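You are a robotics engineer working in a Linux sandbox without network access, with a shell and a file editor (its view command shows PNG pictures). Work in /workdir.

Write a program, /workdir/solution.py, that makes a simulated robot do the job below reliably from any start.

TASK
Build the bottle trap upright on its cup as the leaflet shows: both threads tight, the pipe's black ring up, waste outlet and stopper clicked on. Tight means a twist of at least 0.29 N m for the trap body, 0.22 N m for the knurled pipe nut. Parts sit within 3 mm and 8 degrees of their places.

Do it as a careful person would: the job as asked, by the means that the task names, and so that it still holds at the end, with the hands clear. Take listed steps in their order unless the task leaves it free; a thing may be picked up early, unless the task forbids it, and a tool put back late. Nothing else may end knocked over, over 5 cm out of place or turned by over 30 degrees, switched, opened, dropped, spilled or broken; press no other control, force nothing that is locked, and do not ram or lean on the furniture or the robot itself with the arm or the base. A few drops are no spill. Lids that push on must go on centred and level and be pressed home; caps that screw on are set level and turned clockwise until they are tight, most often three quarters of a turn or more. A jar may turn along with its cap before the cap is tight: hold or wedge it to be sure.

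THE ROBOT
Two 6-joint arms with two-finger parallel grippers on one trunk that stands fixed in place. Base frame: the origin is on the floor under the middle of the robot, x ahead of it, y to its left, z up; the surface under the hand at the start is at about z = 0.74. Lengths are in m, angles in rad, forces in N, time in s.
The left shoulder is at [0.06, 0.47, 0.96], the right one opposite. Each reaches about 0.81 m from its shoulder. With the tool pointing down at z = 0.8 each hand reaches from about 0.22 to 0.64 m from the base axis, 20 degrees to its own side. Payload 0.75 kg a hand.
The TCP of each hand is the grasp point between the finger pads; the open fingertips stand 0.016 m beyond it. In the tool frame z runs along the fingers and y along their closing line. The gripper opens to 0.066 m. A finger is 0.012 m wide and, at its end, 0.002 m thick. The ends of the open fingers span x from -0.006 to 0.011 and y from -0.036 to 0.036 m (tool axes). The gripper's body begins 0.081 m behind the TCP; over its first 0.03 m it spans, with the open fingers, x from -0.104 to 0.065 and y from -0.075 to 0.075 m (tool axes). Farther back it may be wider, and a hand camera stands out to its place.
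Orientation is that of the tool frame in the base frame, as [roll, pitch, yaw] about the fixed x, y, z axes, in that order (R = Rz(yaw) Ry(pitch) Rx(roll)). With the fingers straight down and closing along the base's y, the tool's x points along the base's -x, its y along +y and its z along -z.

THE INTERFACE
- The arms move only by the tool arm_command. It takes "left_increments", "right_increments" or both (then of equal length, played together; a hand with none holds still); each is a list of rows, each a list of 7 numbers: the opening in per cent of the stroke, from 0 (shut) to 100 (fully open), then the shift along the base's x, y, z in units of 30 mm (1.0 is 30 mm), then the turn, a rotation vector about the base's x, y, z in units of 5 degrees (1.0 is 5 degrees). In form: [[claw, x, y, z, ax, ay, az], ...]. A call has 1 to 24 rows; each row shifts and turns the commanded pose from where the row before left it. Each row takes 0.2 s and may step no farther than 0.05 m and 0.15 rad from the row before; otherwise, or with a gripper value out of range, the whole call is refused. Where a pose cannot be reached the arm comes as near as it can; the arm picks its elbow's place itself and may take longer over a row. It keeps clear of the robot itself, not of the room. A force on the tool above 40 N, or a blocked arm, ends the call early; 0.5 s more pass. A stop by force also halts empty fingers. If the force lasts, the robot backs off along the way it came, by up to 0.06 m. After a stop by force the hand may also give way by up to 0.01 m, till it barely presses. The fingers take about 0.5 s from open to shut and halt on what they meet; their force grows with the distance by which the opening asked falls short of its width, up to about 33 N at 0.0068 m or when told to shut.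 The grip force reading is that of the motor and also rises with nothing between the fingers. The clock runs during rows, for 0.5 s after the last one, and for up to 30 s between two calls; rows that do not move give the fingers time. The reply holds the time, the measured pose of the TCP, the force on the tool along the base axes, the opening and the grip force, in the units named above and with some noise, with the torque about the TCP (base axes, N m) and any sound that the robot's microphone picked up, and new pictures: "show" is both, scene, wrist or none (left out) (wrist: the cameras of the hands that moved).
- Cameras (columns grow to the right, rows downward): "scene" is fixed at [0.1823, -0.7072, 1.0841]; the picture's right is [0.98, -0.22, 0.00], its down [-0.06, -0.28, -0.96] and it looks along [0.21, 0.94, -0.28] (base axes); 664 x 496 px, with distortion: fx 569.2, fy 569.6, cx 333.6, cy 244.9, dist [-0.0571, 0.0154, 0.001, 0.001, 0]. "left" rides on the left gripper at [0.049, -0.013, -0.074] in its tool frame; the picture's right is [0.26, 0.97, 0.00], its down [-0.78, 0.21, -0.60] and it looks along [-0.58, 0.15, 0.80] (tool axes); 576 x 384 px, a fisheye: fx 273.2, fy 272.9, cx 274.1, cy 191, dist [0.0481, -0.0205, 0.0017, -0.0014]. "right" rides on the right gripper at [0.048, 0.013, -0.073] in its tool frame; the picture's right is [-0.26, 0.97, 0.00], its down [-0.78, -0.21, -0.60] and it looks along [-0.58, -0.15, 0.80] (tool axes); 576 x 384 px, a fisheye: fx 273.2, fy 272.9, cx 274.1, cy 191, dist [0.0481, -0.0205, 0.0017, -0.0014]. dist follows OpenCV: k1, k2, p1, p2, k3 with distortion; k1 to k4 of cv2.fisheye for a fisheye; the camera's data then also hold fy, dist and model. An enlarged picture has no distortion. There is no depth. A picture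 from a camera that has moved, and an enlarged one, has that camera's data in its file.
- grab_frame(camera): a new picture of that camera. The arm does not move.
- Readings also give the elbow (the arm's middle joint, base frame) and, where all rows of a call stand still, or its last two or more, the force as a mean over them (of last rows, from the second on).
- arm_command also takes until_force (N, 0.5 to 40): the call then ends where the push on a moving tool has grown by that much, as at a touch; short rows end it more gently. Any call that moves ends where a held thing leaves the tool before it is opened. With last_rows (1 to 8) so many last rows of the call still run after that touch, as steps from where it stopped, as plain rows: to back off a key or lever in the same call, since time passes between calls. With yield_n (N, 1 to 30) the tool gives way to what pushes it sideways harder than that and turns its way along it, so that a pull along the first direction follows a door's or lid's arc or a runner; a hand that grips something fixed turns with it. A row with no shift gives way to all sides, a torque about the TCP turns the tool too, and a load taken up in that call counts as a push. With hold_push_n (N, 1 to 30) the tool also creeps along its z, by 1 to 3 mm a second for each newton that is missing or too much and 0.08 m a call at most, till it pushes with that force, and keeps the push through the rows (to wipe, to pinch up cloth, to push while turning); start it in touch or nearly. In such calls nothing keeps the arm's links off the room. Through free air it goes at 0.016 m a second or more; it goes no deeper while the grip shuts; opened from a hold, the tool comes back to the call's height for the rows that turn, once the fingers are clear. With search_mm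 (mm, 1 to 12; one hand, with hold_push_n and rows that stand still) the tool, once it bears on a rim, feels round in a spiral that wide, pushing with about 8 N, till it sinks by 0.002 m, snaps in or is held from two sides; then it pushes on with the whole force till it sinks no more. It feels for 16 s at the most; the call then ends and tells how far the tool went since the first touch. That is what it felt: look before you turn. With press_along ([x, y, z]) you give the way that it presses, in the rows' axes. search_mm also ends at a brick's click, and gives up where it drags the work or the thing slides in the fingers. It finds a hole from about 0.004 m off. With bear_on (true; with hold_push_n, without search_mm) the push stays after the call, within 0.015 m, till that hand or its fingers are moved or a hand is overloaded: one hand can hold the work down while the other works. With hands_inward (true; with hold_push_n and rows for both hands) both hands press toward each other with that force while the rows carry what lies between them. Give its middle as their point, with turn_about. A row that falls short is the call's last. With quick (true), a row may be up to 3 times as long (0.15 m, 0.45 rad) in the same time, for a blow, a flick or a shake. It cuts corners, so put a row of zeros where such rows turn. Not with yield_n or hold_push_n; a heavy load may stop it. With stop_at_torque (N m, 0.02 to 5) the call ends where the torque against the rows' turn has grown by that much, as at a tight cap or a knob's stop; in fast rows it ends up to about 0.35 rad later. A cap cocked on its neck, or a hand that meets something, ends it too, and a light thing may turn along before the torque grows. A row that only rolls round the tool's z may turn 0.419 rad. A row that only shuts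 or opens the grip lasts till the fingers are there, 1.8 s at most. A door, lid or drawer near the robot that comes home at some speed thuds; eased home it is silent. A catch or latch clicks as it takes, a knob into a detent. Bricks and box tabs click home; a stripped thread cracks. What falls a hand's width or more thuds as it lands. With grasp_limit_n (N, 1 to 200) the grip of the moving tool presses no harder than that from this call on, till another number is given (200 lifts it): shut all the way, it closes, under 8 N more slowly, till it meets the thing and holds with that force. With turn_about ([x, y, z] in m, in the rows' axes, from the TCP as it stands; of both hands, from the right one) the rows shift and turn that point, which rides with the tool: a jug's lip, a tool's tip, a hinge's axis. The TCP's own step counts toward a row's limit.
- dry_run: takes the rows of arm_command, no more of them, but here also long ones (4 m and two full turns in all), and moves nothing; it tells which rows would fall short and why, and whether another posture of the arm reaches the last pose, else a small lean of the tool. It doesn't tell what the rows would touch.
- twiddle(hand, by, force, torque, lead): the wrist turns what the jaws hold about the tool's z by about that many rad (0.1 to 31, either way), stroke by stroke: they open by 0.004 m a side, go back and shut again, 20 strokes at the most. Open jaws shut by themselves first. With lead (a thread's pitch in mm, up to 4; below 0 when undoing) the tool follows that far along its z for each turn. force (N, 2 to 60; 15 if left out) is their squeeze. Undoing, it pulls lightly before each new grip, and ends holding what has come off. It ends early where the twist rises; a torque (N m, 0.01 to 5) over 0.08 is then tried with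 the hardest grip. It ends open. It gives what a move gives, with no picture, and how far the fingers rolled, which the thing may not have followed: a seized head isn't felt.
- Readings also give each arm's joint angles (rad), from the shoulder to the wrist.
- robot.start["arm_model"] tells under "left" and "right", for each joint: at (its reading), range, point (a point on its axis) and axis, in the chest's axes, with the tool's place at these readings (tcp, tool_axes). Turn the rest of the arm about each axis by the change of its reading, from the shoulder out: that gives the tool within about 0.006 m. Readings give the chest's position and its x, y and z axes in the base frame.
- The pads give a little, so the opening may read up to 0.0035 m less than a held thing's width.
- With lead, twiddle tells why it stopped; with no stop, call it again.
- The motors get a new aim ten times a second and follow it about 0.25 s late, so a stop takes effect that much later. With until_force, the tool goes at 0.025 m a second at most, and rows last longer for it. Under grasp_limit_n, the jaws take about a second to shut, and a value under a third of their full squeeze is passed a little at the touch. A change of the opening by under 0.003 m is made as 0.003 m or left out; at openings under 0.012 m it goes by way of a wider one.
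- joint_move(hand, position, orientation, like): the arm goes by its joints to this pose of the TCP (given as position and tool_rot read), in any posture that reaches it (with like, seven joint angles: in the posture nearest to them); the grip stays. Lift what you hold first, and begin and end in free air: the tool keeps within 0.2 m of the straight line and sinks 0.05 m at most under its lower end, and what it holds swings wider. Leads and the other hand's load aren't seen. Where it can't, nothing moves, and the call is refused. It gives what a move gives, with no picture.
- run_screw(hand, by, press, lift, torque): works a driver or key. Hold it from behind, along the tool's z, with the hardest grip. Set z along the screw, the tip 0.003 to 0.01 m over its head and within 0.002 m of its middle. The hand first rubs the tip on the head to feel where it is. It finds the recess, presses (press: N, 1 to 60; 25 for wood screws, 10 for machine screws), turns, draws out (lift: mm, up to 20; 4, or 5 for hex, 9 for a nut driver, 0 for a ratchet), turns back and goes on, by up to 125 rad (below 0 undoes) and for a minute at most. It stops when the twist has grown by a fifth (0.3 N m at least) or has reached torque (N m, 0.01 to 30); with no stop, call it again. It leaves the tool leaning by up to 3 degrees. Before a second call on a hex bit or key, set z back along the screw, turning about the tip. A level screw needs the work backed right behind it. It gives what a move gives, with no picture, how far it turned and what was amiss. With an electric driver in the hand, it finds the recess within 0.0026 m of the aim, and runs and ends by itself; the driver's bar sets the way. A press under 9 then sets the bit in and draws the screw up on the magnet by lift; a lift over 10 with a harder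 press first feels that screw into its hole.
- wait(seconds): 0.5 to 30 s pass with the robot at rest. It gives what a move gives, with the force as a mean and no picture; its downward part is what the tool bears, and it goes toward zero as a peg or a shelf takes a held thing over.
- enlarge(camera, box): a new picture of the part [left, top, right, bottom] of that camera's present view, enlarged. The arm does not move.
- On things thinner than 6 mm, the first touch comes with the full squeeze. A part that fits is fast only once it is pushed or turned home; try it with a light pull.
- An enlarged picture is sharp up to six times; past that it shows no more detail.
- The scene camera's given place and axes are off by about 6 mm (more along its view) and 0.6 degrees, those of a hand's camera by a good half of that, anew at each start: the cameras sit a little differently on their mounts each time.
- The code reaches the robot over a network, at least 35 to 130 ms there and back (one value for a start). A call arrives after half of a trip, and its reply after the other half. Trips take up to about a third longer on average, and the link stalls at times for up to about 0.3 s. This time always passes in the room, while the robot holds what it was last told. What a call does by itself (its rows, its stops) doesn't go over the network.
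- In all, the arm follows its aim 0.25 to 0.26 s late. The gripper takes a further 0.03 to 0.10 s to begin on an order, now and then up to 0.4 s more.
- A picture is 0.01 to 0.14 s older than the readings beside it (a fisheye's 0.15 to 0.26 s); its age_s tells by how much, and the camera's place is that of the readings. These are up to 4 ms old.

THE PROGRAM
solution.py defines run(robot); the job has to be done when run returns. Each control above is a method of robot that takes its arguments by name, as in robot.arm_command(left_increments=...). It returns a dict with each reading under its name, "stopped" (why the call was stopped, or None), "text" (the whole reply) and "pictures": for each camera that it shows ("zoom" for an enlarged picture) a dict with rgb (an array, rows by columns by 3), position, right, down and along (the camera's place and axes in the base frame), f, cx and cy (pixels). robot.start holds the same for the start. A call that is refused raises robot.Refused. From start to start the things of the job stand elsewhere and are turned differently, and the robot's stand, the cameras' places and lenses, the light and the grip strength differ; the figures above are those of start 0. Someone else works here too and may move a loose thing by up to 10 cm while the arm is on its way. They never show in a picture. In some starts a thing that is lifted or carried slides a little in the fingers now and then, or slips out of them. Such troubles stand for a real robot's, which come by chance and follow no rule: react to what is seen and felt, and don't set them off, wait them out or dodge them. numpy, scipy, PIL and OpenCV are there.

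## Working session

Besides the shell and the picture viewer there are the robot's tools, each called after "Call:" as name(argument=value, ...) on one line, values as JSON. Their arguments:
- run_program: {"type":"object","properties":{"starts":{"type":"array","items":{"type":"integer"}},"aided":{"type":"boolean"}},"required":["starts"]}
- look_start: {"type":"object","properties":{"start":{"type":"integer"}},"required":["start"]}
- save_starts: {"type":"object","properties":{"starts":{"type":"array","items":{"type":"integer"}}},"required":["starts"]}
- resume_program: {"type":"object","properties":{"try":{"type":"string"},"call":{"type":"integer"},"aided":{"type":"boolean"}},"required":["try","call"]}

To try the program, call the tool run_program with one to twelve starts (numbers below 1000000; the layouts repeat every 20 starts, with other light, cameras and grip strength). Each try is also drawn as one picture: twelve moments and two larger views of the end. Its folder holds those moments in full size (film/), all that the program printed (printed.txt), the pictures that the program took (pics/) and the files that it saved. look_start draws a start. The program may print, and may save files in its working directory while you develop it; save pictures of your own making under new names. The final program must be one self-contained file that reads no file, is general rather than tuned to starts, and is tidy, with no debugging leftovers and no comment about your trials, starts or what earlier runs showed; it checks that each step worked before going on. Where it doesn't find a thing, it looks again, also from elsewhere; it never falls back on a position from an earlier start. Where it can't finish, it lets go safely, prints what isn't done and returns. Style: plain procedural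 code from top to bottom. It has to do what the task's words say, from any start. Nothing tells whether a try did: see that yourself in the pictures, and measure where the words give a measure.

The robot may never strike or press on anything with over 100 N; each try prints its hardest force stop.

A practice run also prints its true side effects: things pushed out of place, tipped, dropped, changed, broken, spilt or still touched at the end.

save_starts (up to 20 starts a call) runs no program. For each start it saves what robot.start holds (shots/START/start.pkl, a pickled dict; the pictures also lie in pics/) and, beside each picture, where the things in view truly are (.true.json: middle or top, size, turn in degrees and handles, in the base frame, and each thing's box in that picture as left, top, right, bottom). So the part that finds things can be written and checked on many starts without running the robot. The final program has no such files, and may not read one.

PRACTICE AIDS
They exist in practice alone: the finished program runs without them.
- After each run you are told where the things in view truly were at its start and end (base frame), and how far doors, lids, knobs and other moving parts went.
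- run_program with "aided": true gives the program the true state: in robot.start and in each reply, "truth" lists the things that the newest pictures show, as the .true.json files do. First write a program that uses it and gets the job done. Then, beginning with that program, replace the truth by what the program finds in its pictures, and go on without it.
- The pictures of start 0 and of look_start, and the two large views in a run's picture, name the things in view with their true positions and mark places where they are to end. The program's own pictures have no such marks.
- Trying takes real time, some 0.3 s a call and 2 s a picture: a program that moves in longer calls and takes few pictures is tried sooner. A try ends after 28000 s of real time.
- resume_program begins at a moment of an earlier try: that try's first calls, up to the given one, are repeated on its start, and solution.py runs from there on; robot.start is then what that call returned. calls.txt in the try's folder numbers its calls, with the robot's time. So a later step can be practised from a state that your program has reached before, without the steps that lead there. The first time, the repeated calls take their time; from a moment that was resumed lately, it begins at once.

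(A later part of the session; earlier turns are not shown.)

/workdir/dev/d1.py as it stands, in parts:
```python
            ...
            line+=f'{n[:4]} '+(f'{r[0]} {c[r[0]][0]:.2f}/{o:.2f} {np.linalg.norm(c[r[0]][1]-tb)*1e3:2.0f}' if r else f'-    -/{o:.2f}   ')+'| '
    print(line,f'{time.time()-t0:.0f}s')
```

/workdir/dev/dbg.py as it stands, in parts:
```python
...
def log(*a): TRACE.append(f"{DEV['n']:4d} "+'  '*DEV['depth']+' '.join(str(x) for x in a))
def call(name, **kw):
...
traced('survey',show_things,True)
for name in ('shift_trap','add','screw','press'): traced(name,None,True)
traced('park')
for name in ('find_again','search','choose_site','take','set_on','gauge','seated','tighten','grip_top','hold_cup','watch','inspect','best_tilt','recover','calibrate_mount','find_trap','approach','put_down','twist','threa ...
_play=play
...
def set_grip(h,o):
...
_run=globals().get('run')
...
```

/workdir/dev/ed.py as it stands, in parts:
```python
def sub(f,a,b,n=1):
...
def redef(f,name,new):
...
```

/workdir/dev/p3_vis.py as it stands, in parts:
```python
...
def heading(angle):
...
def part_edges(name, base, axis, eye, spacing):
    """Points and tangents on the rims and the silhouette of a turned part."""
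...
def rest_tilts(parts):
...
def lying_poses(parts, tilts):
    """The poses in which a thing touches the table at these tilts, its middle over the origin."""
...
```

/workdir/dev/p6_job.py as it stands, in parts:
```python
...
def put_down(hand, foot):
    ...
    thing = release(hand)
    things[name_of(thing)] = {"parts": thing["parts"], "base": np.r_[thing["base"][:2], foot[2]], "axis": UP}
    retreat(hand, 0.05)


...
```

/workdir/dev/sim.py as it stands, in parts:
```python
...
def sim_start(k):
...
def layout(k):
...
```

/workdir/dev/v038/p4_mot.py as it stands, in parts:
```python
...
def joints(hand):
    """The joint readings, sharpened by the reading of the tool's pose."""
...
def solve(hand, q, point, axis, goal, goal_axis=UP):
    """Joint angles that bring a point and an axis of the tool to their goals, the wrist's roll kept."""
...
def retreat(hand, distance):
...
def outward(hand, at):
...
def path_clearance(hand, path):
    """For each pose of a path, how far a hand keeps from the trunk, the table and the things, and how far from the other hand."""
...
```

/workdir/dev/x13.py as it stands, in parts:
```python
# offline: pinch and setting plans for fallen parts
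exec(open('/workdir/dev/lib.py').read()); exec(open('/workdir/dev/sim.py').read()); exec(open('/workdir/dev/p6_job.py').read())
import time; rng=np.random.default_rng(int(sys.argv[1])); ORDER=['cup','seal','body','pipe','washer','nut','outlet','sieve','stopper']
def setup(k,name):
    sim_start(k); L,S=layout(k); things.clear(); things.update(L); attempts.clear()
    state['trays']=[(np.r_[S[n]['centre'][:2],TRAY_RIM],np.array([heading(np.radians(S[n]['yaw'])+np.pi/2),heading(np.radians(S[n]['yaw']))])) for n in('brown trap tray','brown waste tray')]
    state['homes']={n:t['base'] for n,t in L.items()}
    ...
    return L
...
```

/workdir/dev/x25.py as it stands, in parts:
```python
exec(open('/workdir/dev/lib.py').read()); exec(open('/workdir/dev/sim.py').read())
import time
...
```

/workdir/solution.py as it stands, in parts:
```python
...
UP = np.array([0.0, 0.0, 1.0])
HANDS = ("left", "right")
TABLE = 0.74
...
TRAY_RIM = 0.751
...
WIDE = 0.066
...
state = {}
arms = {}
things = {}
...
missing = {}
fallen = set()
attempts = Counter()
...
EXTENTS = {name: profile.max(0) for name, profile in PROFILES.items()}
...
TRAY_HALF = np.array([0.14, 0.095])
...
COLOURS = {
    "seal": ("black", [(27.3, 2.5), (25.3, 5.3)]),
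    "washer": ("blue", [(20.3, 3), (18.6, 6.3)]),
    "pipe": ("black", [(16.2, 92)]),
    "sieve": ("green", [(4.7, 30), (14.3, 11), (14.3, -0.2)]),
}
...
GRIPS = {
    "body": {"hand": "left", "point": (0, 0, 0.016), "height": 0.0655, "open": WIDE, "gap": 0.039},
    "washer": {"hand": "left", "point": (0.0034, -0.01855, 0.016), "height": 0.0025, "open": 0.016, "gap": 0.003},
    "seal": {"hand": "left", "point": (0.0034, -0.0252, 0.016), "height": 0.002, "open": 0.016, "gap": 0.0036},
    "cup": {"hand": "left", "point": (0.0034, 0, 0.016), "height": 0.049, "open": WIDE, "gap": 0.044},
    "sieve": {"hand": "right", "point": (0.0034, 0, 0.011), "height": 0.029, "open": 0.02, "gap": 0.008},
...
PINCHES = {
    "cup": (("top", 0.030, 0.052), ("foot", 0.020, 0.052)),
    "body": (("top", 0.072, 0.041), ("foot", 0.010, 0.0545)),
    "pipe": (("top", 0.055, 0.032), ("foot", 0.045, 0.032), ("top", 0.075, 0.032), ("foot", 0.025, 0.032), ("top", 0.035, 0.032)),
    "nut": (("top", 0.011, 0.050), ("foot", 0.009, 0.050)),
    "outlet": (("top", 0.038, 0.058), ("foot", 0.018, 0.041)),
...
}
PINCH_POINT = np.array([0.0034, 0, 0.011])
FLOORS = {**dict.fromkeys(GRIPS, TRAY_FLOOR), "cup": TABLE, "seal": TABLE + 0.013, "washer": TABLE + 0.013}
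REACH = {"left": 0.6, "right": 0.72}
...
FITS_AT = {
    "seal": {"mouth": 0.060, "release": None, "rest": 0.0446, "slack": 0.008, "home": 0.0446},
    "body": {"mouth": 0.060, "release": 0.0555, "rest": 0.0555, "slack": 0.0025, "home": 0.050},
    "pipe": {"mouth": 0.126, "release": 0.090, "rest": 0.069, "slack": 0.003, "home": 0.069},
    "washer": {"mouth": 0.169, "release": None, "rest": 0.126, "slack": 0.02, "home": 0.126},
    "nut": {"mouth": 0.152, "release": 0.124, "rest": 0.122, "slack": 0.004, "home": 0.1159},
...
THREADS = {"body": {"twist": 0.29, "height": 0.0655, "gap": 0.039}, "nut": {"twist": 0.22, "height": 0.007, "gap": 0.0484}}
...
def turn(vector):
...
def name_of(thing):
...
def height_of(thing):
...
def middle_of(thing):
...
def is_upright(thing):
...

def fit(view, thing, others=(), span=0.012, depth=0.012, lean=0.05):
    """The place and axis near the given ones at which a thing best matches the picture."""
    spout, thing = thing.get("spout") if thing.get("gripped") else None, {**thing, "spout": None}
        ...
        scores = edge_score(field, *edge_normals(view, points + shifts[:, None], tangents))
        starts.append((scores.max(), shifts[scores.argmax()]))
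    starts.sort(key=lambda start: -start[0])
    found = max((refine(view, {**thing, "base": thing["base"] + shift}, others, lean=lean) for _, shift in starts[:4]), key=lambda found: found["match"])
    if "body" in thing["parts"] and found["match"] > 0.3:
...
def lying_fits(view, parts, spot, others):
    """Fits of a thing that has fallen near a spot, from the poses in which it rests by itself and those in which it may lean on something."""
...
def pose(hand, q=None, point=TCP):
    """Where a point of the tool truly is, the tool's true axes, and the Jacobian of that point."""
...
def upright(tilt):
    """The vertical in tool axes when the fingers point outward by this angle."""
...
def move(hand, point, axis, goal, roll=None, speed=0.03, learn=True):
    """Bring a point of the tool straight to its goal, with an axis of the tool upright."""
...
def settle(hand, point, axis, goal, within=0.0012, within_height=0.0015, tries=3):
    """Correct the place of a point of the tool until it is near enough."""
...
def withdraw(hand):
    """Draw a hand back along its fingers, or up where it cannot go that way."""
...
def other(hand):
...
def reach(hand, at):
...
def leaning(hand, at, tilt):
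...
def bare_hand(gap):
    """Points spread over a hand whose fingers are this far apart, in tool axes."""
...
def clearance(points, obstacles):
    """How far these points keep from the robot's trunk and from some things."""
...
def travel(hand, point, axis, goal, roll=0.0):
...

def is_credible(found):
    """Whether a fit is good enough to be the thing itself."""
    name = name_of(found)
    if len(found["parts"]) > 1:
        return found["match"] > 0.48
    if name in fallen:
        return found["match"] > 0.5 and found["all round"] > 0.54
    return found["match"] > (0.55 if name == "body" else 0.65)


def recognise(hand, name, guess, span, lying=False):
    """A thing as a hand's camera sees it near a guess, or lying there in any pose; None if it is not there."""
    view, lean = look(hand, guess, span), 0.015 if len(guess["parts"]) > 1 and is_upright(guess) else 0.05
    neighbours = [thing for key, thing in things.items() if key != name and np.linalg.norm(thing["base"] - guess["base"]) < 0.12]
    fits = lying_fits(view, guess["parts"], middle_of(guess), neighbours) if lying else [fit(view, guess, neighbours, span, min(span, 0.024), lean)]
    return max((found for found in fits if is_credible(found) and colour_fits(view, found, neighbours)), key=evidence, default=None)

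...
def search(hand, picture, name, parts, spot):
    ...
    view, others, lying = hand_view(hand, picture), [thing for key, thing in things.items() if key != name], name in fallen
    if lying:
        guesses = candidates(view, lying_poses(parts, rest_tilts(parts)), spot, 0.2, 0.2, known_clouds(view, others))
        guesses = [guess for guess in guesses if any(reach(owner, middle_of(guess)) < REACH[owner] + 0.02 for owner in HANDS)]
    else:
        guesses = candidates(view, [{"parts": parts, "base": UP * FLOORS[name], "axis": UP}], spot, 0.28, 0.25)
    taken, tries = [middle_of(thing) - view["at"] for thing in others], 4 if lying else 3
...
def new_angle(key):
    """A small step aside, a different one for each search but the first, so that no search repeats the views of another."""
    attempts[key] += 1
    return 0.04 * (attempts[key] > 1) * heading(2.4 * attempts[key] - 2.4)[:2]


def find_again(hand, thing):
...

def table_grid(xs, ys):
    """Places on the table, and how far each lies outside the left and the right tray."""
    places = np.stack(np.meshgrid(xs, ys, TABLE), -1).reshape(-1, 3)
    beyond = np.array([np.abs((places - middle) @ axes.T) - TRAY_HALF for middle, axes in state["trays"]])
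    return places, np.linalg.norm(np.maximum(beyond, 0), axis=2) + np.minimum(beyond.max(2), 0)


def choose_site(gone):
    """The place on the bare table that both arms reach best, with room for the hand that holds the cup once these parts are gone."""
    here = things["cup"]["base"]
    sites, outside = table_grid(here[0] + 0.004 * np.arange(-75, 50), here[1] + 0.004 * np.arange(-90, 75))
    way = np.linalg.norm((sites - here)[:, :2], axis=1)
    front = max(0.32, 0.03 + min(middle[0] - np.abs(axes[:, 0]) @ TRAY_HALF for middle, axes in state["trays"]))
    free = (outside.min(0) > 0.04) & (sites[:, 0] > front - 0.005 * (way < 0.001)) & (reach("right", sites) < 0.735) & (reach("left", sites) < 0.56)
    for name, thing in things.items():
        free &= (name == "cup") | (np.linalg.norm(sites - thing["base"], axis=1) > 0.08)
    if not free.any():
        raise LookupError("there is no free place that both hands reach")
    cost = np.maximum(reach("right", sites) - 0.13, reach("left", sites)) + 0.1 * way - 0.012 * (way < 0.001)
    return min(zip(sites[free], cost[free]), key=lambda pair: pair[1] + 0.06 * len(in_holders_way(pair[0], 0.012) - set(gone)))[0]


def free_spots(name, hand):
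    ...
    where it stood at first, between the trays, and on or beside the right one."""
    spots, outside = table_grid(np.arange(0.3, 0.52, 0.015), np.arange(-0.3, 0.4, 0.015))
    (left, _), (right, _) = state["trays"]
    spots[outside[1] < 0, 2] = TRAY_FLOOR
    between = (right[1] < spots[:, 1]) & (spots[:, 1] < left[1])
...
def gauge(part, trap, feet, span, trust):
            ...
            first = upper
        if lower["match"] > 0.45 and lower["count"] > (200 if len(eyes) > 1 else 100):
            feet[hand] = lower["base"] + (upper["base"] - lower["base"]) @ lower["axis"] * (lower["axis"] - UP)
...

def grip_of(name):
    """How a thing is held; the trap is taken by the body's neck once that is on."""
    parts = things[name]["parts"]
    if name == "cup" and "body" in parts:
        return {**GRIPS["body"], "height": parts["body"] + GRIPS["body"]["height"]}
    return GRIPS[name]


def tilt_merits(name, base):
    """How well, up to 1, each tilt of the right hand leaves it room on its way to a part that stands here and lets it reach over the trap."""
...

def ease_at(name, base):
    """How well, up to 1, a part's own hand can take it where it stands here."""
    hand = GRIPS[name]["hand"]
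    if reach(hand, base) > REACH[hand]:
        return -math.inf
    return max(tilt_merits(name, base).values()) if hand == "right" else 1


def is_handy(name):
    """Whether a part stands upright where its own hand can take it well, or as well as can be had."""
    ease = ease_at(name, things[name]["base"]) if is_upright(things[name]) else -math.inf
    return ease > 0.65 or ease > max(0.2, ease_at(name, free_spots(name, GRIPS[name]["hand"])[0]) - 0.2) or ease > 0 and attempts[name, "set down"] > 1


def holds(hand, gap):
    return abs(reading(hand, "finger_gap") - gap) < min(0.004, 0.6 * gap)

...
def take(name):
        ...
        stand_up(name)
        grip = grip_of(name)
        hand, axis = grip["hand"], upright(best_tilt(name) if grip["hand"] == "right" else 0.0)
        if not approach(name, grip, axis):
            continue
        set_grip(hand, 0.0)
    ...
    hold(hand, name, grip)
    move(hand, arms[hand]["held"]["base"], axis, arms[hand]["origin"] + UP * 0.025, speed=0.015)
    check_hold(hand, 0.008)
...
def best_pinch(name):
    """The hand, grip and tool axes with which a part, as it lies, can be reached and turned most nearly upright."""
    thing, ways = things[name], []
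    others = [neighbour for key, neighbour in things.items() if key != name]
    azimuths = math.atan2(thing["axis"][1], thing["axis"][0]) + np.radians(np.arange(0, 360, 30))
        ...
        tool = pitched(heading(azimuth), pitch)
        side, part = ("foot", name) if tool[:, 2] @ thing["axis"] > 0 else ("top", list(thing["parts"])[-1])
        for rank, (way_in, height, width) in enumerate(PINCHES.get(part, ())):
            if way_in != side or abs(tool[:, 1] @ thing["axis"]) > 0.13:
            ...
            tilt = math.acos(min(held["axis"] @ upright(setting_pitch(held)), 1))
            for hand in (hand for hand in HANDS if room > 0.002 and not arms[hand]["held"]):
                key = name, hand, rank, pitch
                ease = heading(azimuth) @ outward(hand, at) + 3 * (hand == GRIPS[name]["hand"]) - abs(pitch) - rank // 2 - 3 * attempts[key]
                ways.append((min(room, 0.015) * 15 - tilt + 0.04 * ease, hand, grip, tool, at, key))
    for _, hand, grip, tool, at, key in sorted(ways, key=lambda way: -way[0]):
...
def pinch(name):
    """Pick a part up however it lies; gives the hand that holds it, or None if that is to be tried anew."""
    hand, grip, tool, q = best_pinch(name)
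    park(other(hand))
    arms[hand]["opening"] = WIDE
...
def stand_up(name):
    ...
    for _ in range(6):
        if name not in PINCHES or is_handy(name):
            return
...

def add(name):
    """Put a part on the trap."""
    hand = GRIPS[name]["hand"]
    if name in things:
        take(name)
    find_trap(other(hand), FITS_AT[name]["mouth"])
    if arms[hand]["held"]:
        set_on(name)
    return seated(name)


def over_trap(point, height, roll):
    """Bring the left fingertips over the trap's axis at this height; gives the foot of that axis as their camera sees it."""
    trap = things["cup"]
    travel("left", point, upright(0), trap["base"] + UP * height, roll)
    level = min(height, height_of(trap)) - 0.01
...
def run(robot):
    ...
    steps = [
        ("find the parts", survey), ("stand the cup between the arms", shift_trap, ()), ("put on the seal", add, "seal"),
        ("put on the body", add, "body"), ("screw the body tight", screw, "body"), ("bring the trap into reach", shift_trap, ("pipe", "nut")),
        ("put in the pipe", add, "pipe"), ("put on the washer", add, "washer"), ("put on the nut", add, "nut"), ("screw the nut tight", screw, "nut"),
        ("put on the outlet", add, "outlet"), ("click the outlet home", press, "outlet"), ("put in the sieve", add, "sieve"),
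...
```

```bash
cd /workdir && mkdir -p dev/v041 && cp dev/p?_*.py dev/v041/ && cat > /tmp/ed10.py <<'EOF'
exec(open('/workdir/dev/ed.py').read())
# vision
sub(3,'def fit(view, thing, others=(), span=0.012, depth=0.012, lean=0.05):\n    """The place and axis near the given ones at which a thing best matches the picture."""',
      'def fit(view, thing, others=(), span=0.012, depth=0.012, lean=0.05, tries=4):\n    """The place and axis near the given ones at which a thing best matches the picture, refined from so many starts."""')
sub(3,'''        starts.append((scores.max(), shifts[scores.argmax()]))
''','''        apart = np.where(np.linalg.norm(plane - plane[scores.argmax()], axis=1) > 0.005, scores, -1)
        starts += [(scores.max(), shifts[scores.argmax()]), (apart.max() - 2, shifts[apart.argmax()])]
''')
sub(3,'for _, shift in starts[:4]), key','for score, shift in starts[:tries] if score > -2), key')
redef(5,'is_credible','''
def is_credible(found):
    """Whether a fit is good enough to be the thing itself; one that has no colour to tell it by must stand at the right height."""
    name = name_of(found)
    if name not in fallen and name not in COLOURS and abs(found["base"][2] - FLOORS[name]) > 0.012:
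        return False
    if len(found["parts"]) > 1:
        return found["match"] > 0.48
    if name in fallen:
        return found["match"] > 0.5 and found["all round"] > 0.54
    return found["match"] > {"body": 0.55, "nut": 0.52}.get(name, 0.65)
''')
sub(5,'''    fits = lying_fits(view, guess["parts"], middle_of(guess), neighbours) if lying else [fit(view, guess, neighbours, span, min(span, 0.024), lean)]
''','''    if lying:
        fits = lying_fits(view, guess["parts"], middle_of(guess), neighbours)
    else:
        fits = [fit(view, guess, neighbours, span, min(span, 0.024), lean, 4 if len(guess["parts"]) > 1 else 26)]
''')
sub(6,'''if lower["match"] > 0.45 and lower["count"] > (200 if len(eyes) > 1 else 100):''','''if lower["match"] > 0.45 and lower["count"] > (200 if len(eyes) > 1 else 100) and abs(lower["base"][2] - trap["base"][2]) < 0.0045:''')

# sites
redef(6,'table_grid','''
def table_grid(xs, ys):
    return np.stack(np.meshgrid(xs, ys, TABLE), -1).reshape(-1, 3)


def beyond_trays(places):
    """How far some places lie outside the left and the right tray."""
    beyond = np.array([np.abs((places - middle) @ axes.T) - TRAY_HALF for middle, axes in state["trays"]])
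    return np.linalg.norm(np.maximum(beyond, 0), axis=2) + np.minimum(beyond.max(2), 0)


def floor_room(points):
    """How far some points keep from the rims of the trays and from the stands of the rings."""
    stands = [standing(name, state["homes"][name] - UP * EXTENTS[name][1]) for name in RINGS]
    return min(clearance(points, stands), np.hypot(beyond_trays(points), np.maximum(points[:, 2] - TRAY_RIM, 0)).min())


def between_arms(sites, slack=0.0):
    """Whether both hands can work on the trap at some places."""
    return (sites[..., 0] > 0.315 - 3 * slack) & (reach("right", sites) < 0.735 + slack) & (reach("left", sites) < 0.56 + slack)
''')
redef(6,'choose_site','''
def choose_site(name):
    """The place on the bare table that both arms reach best, with room for the hand that is to hold the cup and for taking the next part."""
    here, parts = things["cup"]["base"], things["cup"]["parts"]
    sites = table_grid(here[0] + 0.004 * np.arange(-75, 50), here[1] + 0.004 * np.arange(-90, 75))
    way = np.linalg.norm((sites - here)[:, :2], axis=1)
    front = max(0.32, 0.03 + min(middle[0] - np.abs(axes[:, 0]) @ TRAY_HALF for middle, axes in state["trays"]))
    free = (beyond_trays(sites).min(0) > 0.04) & (sites[:, 0] > front) & between_arms(sites)
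    for key, thing in things.items():
        free &= (key == "cup") | (np.linalg.norm(sites - middle_of(thing), axis=1) > 0.08)
    free |= (way < 0.001) & between_arms(sites, 0.008) & (name != "seal")
    if not free.any():
        raise LookupError("there is no free place that both hands reach")
    cost = np.maximum(reach("right", sites) - 0.13, reach("left", sites)) + 0.1 * way - (way < 0.001) * (0.012 if name in ("seal", "pipe") else 0.06)
    if not is_handy(name) and best_pinch(name) is None:
        cost += 3 * np.maximum(0.14 - np.linalg.norm(sites - middle_of(things[name]), axis=1), 0)
    gone = set(things if "nut" in parts else ("pipe", "nut") if "body" in parts else ())
    return min(zip(sites[free], cost[free]), key=lambda pair: pair[1] + 0.06 * len(in_holders_way(pair[0], 0.012) - gone))[0]
''')
sub(6,'''    spots, outside = table_grid(np.arange(0.3, 0.52, 0.015), np.arange(-0.3, 0.4, 0.015))
    (left, _), (right, _) = state["trays"]
''','''    spots = table_grid(np.arange(0.3, 0.52, 0.015), np.arange(-0.3, 0.4, 0.015))
    outside, ((left, _), (right, _)) = beyond_trays(spots), state["trays"]
''')
redef(6,'grip_of','''
def grip_of(name):
    """How a thing is held; the trap is taken by the last part that has been screwed on, or else over its seal."""
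    parts = things[name]["parts"]
    for top in ("nut", "body"):
        if name == "cup" and top in parts:
            return {**GRIPS["body"], "height": parts[top] + THREADS[top]["height"], "gap": THREADS[top]["gap"]}
    return {**GRIPS[name], "height": GRIPS[name]["height"] + 0.003 * (len(parts) > 1)}
''')
redef(6,'best_tilt','''
def roll_merits(name, base):
    """How well, up to 1, each roll of the left hand leaves it room on its way down to a ring that lies here."""
    grip, merits = GRIPS[name], {}
    others = [thing for key, thing in things.items() if key != name]
    on_stand = np.linalg.norm(base - state["homes"][name]) < 0.012
    for roll in np.radians(sorted(range(-160, 161, 20), key=abs)):
        tool = leaning("left", base, 0.0) @ turn(UP * roll)
        tcp = base + UP * grip["height"] - tool @ grip["point"]
        floor = 1 if on_stand else 0.3 + floor_room(tcp + bare_hand(grip["open"]) @ tool.T) / 0.02
        merits[roll] = min(approach_room(tcp, tool, others, grip["open"]) / 0.012, floor, 1)
    return merits


def angle_merits(name, base):
    """How well a part's own hand can take it at each of its angles: the tilts of the right hand, or the rolls of the left one for a ring."""
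    if GRIPS[name]["hand"] == "right":
        return tilt_merits(name, base)
    return roll_merits(name, base) if name in RINGS else {0.0: 1}


def best_angle(name):
    """The angle with which a part is to be taken; one that was tried before counts less."""
    merits = angle_merits(name, things[name]["base"])
    angle = max(merits, key=lambda angle: merits[angle] - 0.2 * attempts[name, angle])
    attempts[name, angle] += 1
    return angle
''')
redef(6,'ease_at','''
def ease_at(name, base):
    """How well, up to 1, a part's own hand can take it where it stands here."""
    hand = GRIPS[name]["hand"]
    return max(angle_merits(name, base).values()) if reach(hand, base) < REACH[hand] else -math.inf
''')
redef(6,'is_handy','''
def is_handy(name):
    """Whether a part stands upright where its own hand can take it well, or as well as can be had."""
    ease = ease_at(name, things[name]["base"]) if is_upright(things[name]) else -math.inf
    if ease > 0.65 or name in RINGS or attempts[name, "set down"] > 1:
        return ease > 0.1
    return ease > max(0.2, ease_at(name, free_spots(name, GRIPS[name]["hand"])[0]) - 0.2)
''')
redef(6,'approach','''
def approach(name, grip, tilt, roll):
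    """Bring the open fingers round a thing, looking at it on the way; tells whether it stayed in its place."""
    hand, point, axis = grip["hand"], np.array(grip["point"]), upright(tilt)
    above = 0 if tilt else max(height_of(things[name]) - grip["height"] - 0.025, 0)
    for back, span, stray in ((0.11, 0.03, 0.04), (0.04, 0.012, 0.012)):
        thing = things[name]
        goal = thing["base"] + thing["axis"] * grip["height"]
        arms[hand]["opening"] = WIDE if back > 0.1 or tilt else grip["open"]
        travel(hand, point, axis, goal - leaning(hand, goal, tilt)[:, 2] * (back + above), roll)
        off = see(hand, name, span)
        if off is None:
            find_again(hand, thing)
        if off is None or off > stray:
            return False
    thing = things[name]
    goal = thing["base"] + thing["axis"] * grip["height"] + UP * (thing["axis"][:2] @ pose(hand)[1][:2] @ point)
    move(hand, point, axis, goal, speed=0.01)
    settle(hand, point, axis, goal)
    return True
''')
sub(6,'''        grip = grip_of(name)
        hand, axis = grip["hand"], upright(best_tilt(name) if grip["hand"] == "right" else 0.0)
        if not approach(name, grip, axis):
''','''        grip, angle = grip_of(name), best_angle(name)
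        hand, tilt, roll = ("right", angle, 0.0) if grip["hand"] == "right" else ("left", 0.0, angle)
        if not approach(name, grip, tilt, roll):
''')
sub(6,'move(hand, arms[hand]["held"]["base"], axis, arms[hand]["origin"]','move(hand, arms[hand]["held"]["base"], upright(tilt), arms[hand]["origin"]')
sub(6,'''    """The hand, grip and tool axes with which a part, as it lies, can be reached and turned most nearly upright."""
    thing, ways = things[name], []
''','''    """The hand, grip, tool axes and posture with which a part, as it lies, can be reached and turned most nearly upright; None if there are none."""
    thing, ways = things[name], []
    if name in RINGS or len(thing["parts"]) > 3:
        return None
''')
sub(6,'''else ("top", list(thing["parts"])[-1])
        for rank, (way_in, height, width) in enumerate(PINCHES.get(part, ())):''','''else ("top", "body" if "body" in thing["parts"] else name)
        for rank, (way_in, height, width) in enumerate(PINCHES[part]):''')
sub(6,'''            for hand in (hand for hand in HANDS if room > 0.002 and not arms[hand]["held"]):
''','''            for hand in (hand for hand in HANDS if room > 0.002 and not arms[hand]["held"]):
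                floor = floor_room(at + bare_hand(grip["open"]) @ tool.T)
''')
sub(6,'ways.append((min(room, 0.015) * 15 - tilt','ways.append((min(room, 0.015) * 15 + min(floor, 0.006) * 30 - tilt')
sub(6,'''            attempts[key] += 1
            return hand, grip, tool, q
    raise LookupError(f"the {name} lies where no hand can take it")
''','''            return hand, {**grip, "key": key}, tool, q
    return None
''')
sub(6,'''    hand, grip, tool, q = best_pinch(name)
    park''','''    way = best_pinch(name)
    if way is None:
        raise RuntimeError(f"the {name} lies where no hand can take it")
    hand, grip, tool, q = way
    attempts[grip["key"]] += 1
    park''')
sub(6,'if name not in PINCHES or is_handy(name):','if is_handy(name):')
redef(6,'recover','''
def offset_held(hand):
    """How far the foot of what a hand holds lies from the trap's axis, and how high."""
    offset = in_room(hand, arms[hand]["held"])["base"] - {**missing, **things}["cup"]["base"]
    return math.hypot(*offset[:2]), offset[2]


def recover():
    """After a mishap, get the hands clear and find again what is lost. A part that has reached its thread is let go there,
    and one that is lost over the trap is first looked for on it."""
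    for hand, arm in arms.items():
        name = arm["held"] and name_of(arm["held"])
        aside, height = offset_held(hand) if name in FITS_AT else (math.inf, 0)
        if name and holds(hand, arm["grip"]["gap"]) and not (name in THREADS and aside < 0.006 and height < FITS_AT[name]["rest"] + 0.003):
            if "point" in arm["grip"]:
                carry(hand, in_room(hand, arm["held"])["base"] + UP * 0.02, 0.01)
            else:
                set_down(hand)
            continue
        if name:
            lost = release(hand)
            fallen.add(name)
            if aside < 0.015 and "cup" in things:
                things["cup"]["parts"] = {**things["cup"]["parts"], name: FITS_AT[name]["rest"]}
            else:
                missing[name] = lost
        else:
            set_grip(hand, WIDE)
        if pose(hand)[0][2] < TABLE + 0.25:
            withdraw(hand)
        arm["opening"] = WIDE
    for name, thing in list(missing.items()):
        find_again(GRIPS[name]["hand"], thing)
''')
redef(6,'shift_trap','''
def shift_trap(name):
    """Move the cup, with what is on it, to where both hands can work on it and the next part can be taken."""
    if not arms["left"]["held"]:
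        stand_up("cup")
        state["site"] = choose_site(name)
        if np.linalg.norm(state["site"] - things["cup"]["base"]) < 0.015:
            return True
        park("right")
        take("cup")
    put_down("left", state["site"])
    find_trap("left", height_of(things["cup"]))
    return np.linalg.norm(state["site"] - things["cup"]["base"]) < 0.015
''')
redef(6,'add','''
def add(name):
    """Put a part on the trap."""
    hand = GRIPS[name]["hand"]
    if name in things:
        achieve(shift_trap, name)
        take(name)
    find_trap(other(hand), FITS_AT[name]["mouth"])
    if arms[hand]["held"]:
        if not between_arms(things["cup"]["base"], 0.015):
            put_down(hand, arms[hand]["origin"])
            return False
        set_on(name)
    return seated(name)
''')
sub(6,'''        ("find the parts", survey), ("stand the cup between the arms", shift_trap, ()), ("put on the seal", add, "seal"),
        ("put on the body", add, "body"), ("screw the body tight", screw, "body"), ("bring the trap into reach", shift_trap, ("pipe", "nut")),
''','''        ("find the parts", survey), ("put on the seal", add, "seal"), ("put on the body", add, "body"), ("screw the body tight", screw, "body"),
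''')
sub(2,'PINCH_POINT =','RINGS = ("seal", "washer")\nPINCH_POINT =')
sub('d',"'best_tilt'","'best_angle'")
EOF
python3 /tmp/ed10.py && dev/mk.sh dev/dbg.py && python3 -c "import ast;ast.parse(open('solution.py').read())" && grep -n "best_tilt\|table_grid" solution.py | cut -c1-120; cat dev/mk.sh
```

```text
1134:def table_grid(xs, ys):
1158:    sites = table_grid(here[0] + 0.004 * np.arange(-75, 50), here[1] + 0.004 * np.arange(-90, 75))
1177:    spots = table_grid(np.arange(0.3, 0.52, 0.015), np.arange(-0.3, 0.4, 0.015))
#!/bin/bash
# mk.sh [-r checkpoint.pkl] extra files...   (p1..p6 always first)
cd /workdir; R=""; if [ "$1" = "-r" ]; then R=$2; shift; shift; fi
cat dev/p1_geo.py dev/p2_shapes.py dev/p3_vis.py dev/p4_mot.py dev/p5_see.py dev/p6_job.py "$@" > solution.py
if [ -n "$R" ]; then echo "RESUME='$(base64 -w0 $R)'" >> solution.py; python3 -c "import pickle;print('resume at call',pickle.load(open('$R','rb'))['dev']['n'])"; fi
python3 -m py_compile solution.py
```

```bash
cd /workdir && cat > /tmp/ed11.py <<'EOF'
exec(open('/workdir/dev/ed.py').read())
redef(6,'is_handy','''
def is_handy(name):
    """Whether a part stands upright where its own hand can take it well, or as well as can be had."""
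    ease = ease_at(name, things[name]["base"]) if is_upright(things[name]) else -math.inf
    if name in RINGS or attempts[name, "set down"] > 1:
        return ease > 0.1
    return ease > 0.65 or ease > 0.2 and ease > ease_at(name, free_spots(name, GRIPS[name]["hand"])[0]) - 0.2
''')
sub(6,'0.315 - 3 * slack','0.315 - slack')
sub(6,'''"base": np.r_[thing["base"][:2], foot[2]], "axis": UP}
    retreat(hand, 0.05)''','''"base": np.r_[thing["base"][:2], foot[2]], "axis": UP}
    retreat(hand, max(0.05, height_of(thing) - arms[hand]["grip"]["height"] + 0.01))''')
EOF
python3 /tmp/ed11.py; cat > dev/x34.py <<'EOF'
# offline: site sequence and crowding
exec(open('/workdir/dev/lib.py').read()); exec(open('/workdir/dev/sim.py').read()); exec(open('/workdir/dev/p6_job.py').read())
import time; ORDER=['seal','body','pipe','washer','nut','outlet','sieve','stopper']
def begin(k):
    sim_start(k); L,S=layout(k); things.clear(); things.update(L); attempts.clear()
    state['trays']=[(np.r_[S[n]['centre'][:2],TRAY_RIM],np.array([heading(np.radians(S[n]['yaw'])+np.pi/2),heading(np.radians(S[n]['yaw']))])) for n in('brown trap tray','brown waste tray')]
    state['homes']={n:t['base'] for n,t in L.items()}
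    return len(L)==9
def put(name):
    things.pop(name); things['cup']={**things['cup'],'parts':{**things['cup']['parts'],name:FITS_AT[name]['home']},'spout':outward('right',things['cup']['base'])}
if sys.argv[1]=='seq':
  for k in range(20):
    if not begin(k): print(k,'incomplete'); continue
    s=''; t0=time.time()
    for name in ORDER:
        site=choose_site(name)
        if np.linalg.norm(site-things['cup']['base'])>0.015: s+=f" {name}:{(site[:2]*1e3).round().astype(int).tolist()}"; things['cup']={**things['cup'],'base':site}
        if not is_handy(name): s+=f' !{name}'
        if name in RINGS:
            m=angle_merits(name,things[name]['base']); s+=f" r{np.degrees(best_angle(name)):.0f}({m[0]:.1f})"
        put(name)
    print(k,s,f'{time.time()-t0:.0f}s',flush=True)
else:
  rng=np.random.default_rng(int(sys.argv[2])); sites={}
  for name in ORDER:
    c=Counter(); bad=[]
    for trial in range(14):
        k=int(rng.integers(20))
        if not begin(k): continue
        for n in ORDER[:ORDER.index(name)+1]:
            if n in('seal','pipe'):
                if (k,n) not in sites: sites[k,n]=choose_site(n)
                things['cup']={**things['cup'],'base':sites[k,n]}
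            if n!=name: put(n)
        things.pop(name); tilt=rng.choice(rest_tilts({name:0.})); P=lying_poses({name:0.},[tilt])
        while True:
            p=P[rng.integers(len(P))]; d=rng.uniform(0.045,0.11); a=rng.uniform(0,6.28); p={**p,'base':p['base']+(things['cup']['base']+d*heading(a))*[1,1,0]}
            pts=part_edges(name,p['base'],p['axis'],np.array([0,0,2.]),0.005)[0]
            if clearance(pts,things.values())>0.001: break
        things[name]=p
        ok=lambda: is_handy(name) or best_pinch(name) is not None
        if ok(): r='direct'
        else:
            site=choose_site(name); moved=np.linalg.norm(site-things['cup']['base']); things['cup']={**things['cup'],'base':site}; r='shifted' if ok() else 'FAIL'
            if r=='FAIL': bad.append(f"k{k} T{np.degrees(tilt):.0f} {(middle_of(p)[:2]*1e3).round().astype(int).tolist()} site{(site[:2]*1e3).round().astype(int).tolist()} mv{moved*1e3:.0f}")
        c[r]+=1
    print(name,dict(c),bad,flush=True)
EOF
export OMP_NUM_THREADS=1 OPENBLAS_NUM_THREADS=1; (timeout 550 python3 dev/x34.py seq > /tmp/a0 2>&1 & timeout 550 python3 dev/x34.py near 0 > /tmp/a1 2>&1; wait); cat /tmp/a0 /tmp/a1
```

```text
0  seal:[321, 74] r0(1.0) r0(1.0) 5s
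1  seal:[366, 191] r0(1.0) pipe:[322, 155] r0(1.0) 2s
2  seal:[322, 73] r0(1.0) r0(1.0) 4s
3  seal:[331, 100] r0(1.0) pipe:[323, 76] r0(1.0) 4s
4  seal:[323, 134] r0(1.0) pipe:[323, 82] r0(1.0) 3s
5  seal:[321, 75] r0(1.0) r0(1.0) 3s
6  seal:[323, 76] r0(1.0) r0(1.0) 4s
7  seal:[322, 158] r0(1.0) pipe:[322, 122] r0(1.0) 2s
8  seal:[321, 75] r0(1.0) r0(1.0) 3s
9  seal:[323, 75] r0(1.0) r0(1.0) 4s
10  seal:[324, 133] r0(1.0) r0(1.0) 2s
11  seal:[337, 169] r0(1.0) r0(1.0) 2s
12  seal:[322, 75] r0(1.0) r0(1.0) 4s
13  seal:[334, 76] r0(1.0) r0(1.0) 4s
14  seal:[369, 119] r0(1.0) pipe:[321, 99] r0(1.0) 3s
15  seal:[361, 100] r0(1.0) pipe:[321, 76] r0(1.0) 4s
16  seal:[324, 74] r0(1.0) r0(1.0) 4s
17  seal:[323, 146] r0(1.0) pipe:[323, 98] r0(1.0) 3s
18  seal:[367, 89] r0(1.0) pipe:[323, 73] r0(1.0) 4s
19  seal:[321, 73] r0(1.0) r0(1.0) 4s
seal {'direct': 14} []
body {'direct': 14} []
pipe {'direct': 14} []
washer {'FAIL': 1, 'direct': 8, 'shifted': 5} ['k2 T0 [383, 106] site[322, 73] mv0']
nut {'shifted': 3, 'direct': 11} []
outlet {'direct': 14} []
sieve {'shifted': 2, 'direct': 11, 'FAIL': 1} ['k7 T90 [399, 134] site[322, 122] mv0']
stopper {'direct': 11, 'shifted': 3} []
```

```bash
cd /workdir && cat > /tmp/ed12.py <<'EOF'
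exec(open('/workdir/dev/ed.py').read())
sub(6,'''    free = (beyond_trays(sites).min(0) > 0.04) & (sites[:, 0] > front) & between_arms(sites)
''','''    crowded = not is_handy(name) and best_pinch(name) is None
    free = (beyond_trays(sites).min(0) > 0.04) & (sites[:, 0] > front) & (reach("left", sites) < 0.56 if crowded else between_arms(sites))
''')
sub(6,'''    if not is_handy(name) and best_pinch(name) is None:
        cost += 3 * np.maximum(0.14 - np.linalg.norm(sites - middle_of(things[name]), axis=1), 0)
''','''    cost += 4 * crowded * np.maximum(0.14 - np.linalg.norm(sites - middle_of(things[name]), axis=1), 0)
''')
sub(6,'''            put_down(hand, arms[hand]["origin"])
            return False
        set_on''','''            put_down(hand, free_spots(name, hand)[0])
            return False
        set_on''')
EOF
python3 /tmp/ed12.py; export OMP_NUM_THREADS=1 OPENBLAS_NUM_THREADS=1; (timeout 550 python3 dev/x34.py near 1 > /tmp/a0 2>&1 & timeout 550 python3 dev/x34.py near 0 > /tmp/a1 2>&1; wait); cat /tmp/a0 /tmp/a1
```

```text
seal {'direct': 14} []
body {'direct': 13, 'shifted': 1} []
pipe {'direct': 14} []
washer {'shifted': 4, 'direct': 10} []
nut {'direct': 12, 'shifted': 2} []
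outlet {'direct': 13, 'shifted': 1} []
sieve {'direct': 12, 'shifted': 2} []
stopper {'direct': 12, 'shifted': 2} []
seal {'direct': 14} []
body {'direct': 14} []
pipe {'direct': 14} []
washer {'shifted': 6, 'direct': 8} []
nut {'shifted': 3, 'direct': 11} []
outlet {'direct': 14} []
sieve {'shifted': 3, 'direct': 11} []
stopper {'direct': 11, 'shifted': 3} []
```

```bash
cd /workdir && cat > dev/e27.py <<'EOF'

_set_on=set_on; PLAN={}
def set_on(name):
    if name not in PLAN: return _set_on(name)
    how=PLAN.pop(name); rng=DEV['rng']; hand=GRIPS[name]['hand']; held=arms[hand]['held']
    for k in range(300):
        c=things['cup']['base']+rng.uniform(0.055,0.09)*heading(rng.uniform(0,6.28)) if how=='trap' else state['homes'][name]+rng.uniform(0.025,0.05)*heading(rng.uniform(0,6.28))
        foot=np.r_[c[:2],TABLE+0.02+k*0.0008]
        q=solve(hand,np.r_[joints(hand)[:5],0],held['base'],held['axis'],foot)
        if c[0]>0.27 and np.linalg.norm(pose(hand,q,held['base'])[0]-foot)<0.002 and path_clearance(hand,[q])[0,0]>0.015: break
    log('DROP',name,how,foot*1e3); carry(hand,foot); set_grip(hand,arms[hand]['grip']['open']); call('wait',seconds=1)
    raise RuntimeError('dropped by the harness')
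def main(robot):
    rng=DEV['rng']=np.random.default_rng(int(abs(robot.start['left_position'][0]*1e4+robot.start['right_position'][1]*1e7)))
    PLAN['washer']=rng.choice(['trap','trap','stand']); PLAN[str(rng.choice(['nut','outlet','sieve','stopper']))]='trap'; PLAN[str(rng.choice(['sieve','stopper']))]='trap'
    if rng.random()<0.6: PLAN['seal']=rng.choice(['trap','stand','stand'])
    print({k:str(v) for k,v in PLAN.items()}); _run(robot)
EOF
dev/mk.sh dev/dbg.py dev/e27.py && cat dev/summ.py
```

```text
import sys,glob,re
for run in sorted(glob.glob(f'/workdir/runs/{sys.argv[1]}'),key=lambda s:(s.split('/')[-1][:3],int(s.split('start')[-1]))):
    try: L=open(run+'/trace.txt').read().split('\n')
    except FileNotFoundError: print(run,'no trace'); continue
    ev=[]; last=None; g=0; name=None
    for l in L:
        n=l[:4].strip(); b=l[5:].strip()
        if b.startswith('> set_on'): name=b[9:].split(')')[0]; g=0
        if b.startswith('< gauge') and name: g+=1
        if name and (b.startswith('> seated') or b.startswith('EXC')):
            if g>5: ev.append(f'{name}x{g}')
            name=None
        if b.startswith('EXC') and (n,b[:60])!=last: ev.append(f'{n}:{b[4:].replace("RuntimeError","").replace("LookupError","L")[:70]}'); last=(n,b[:60])
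        if b.startswith('< tighten'): ev.append('T'+b[10:14])
        if b.startswith('< seated False'): ev.append(f'{n}:UNSEATED')
        if b.startswith('< approach False'): ev.append(f'{n}:reapproach')
        if b.startswith('> find_again'): ev.append(f'{n}:find{b[12:].split("{")[0]}')
        if b.startswith('TEXT') and 'heard' in b and 'snap' not in b: ev.append(f'{n}:{b[5:40]}')
        if b.startswith('STOP') : ev.append(f'{n}:STOP{b[19:70]}')
    print(run.split('/')[-1],' '.join(ev)[:int(sys.argv[2]) if len(sys.argv)>2 else 700])
```

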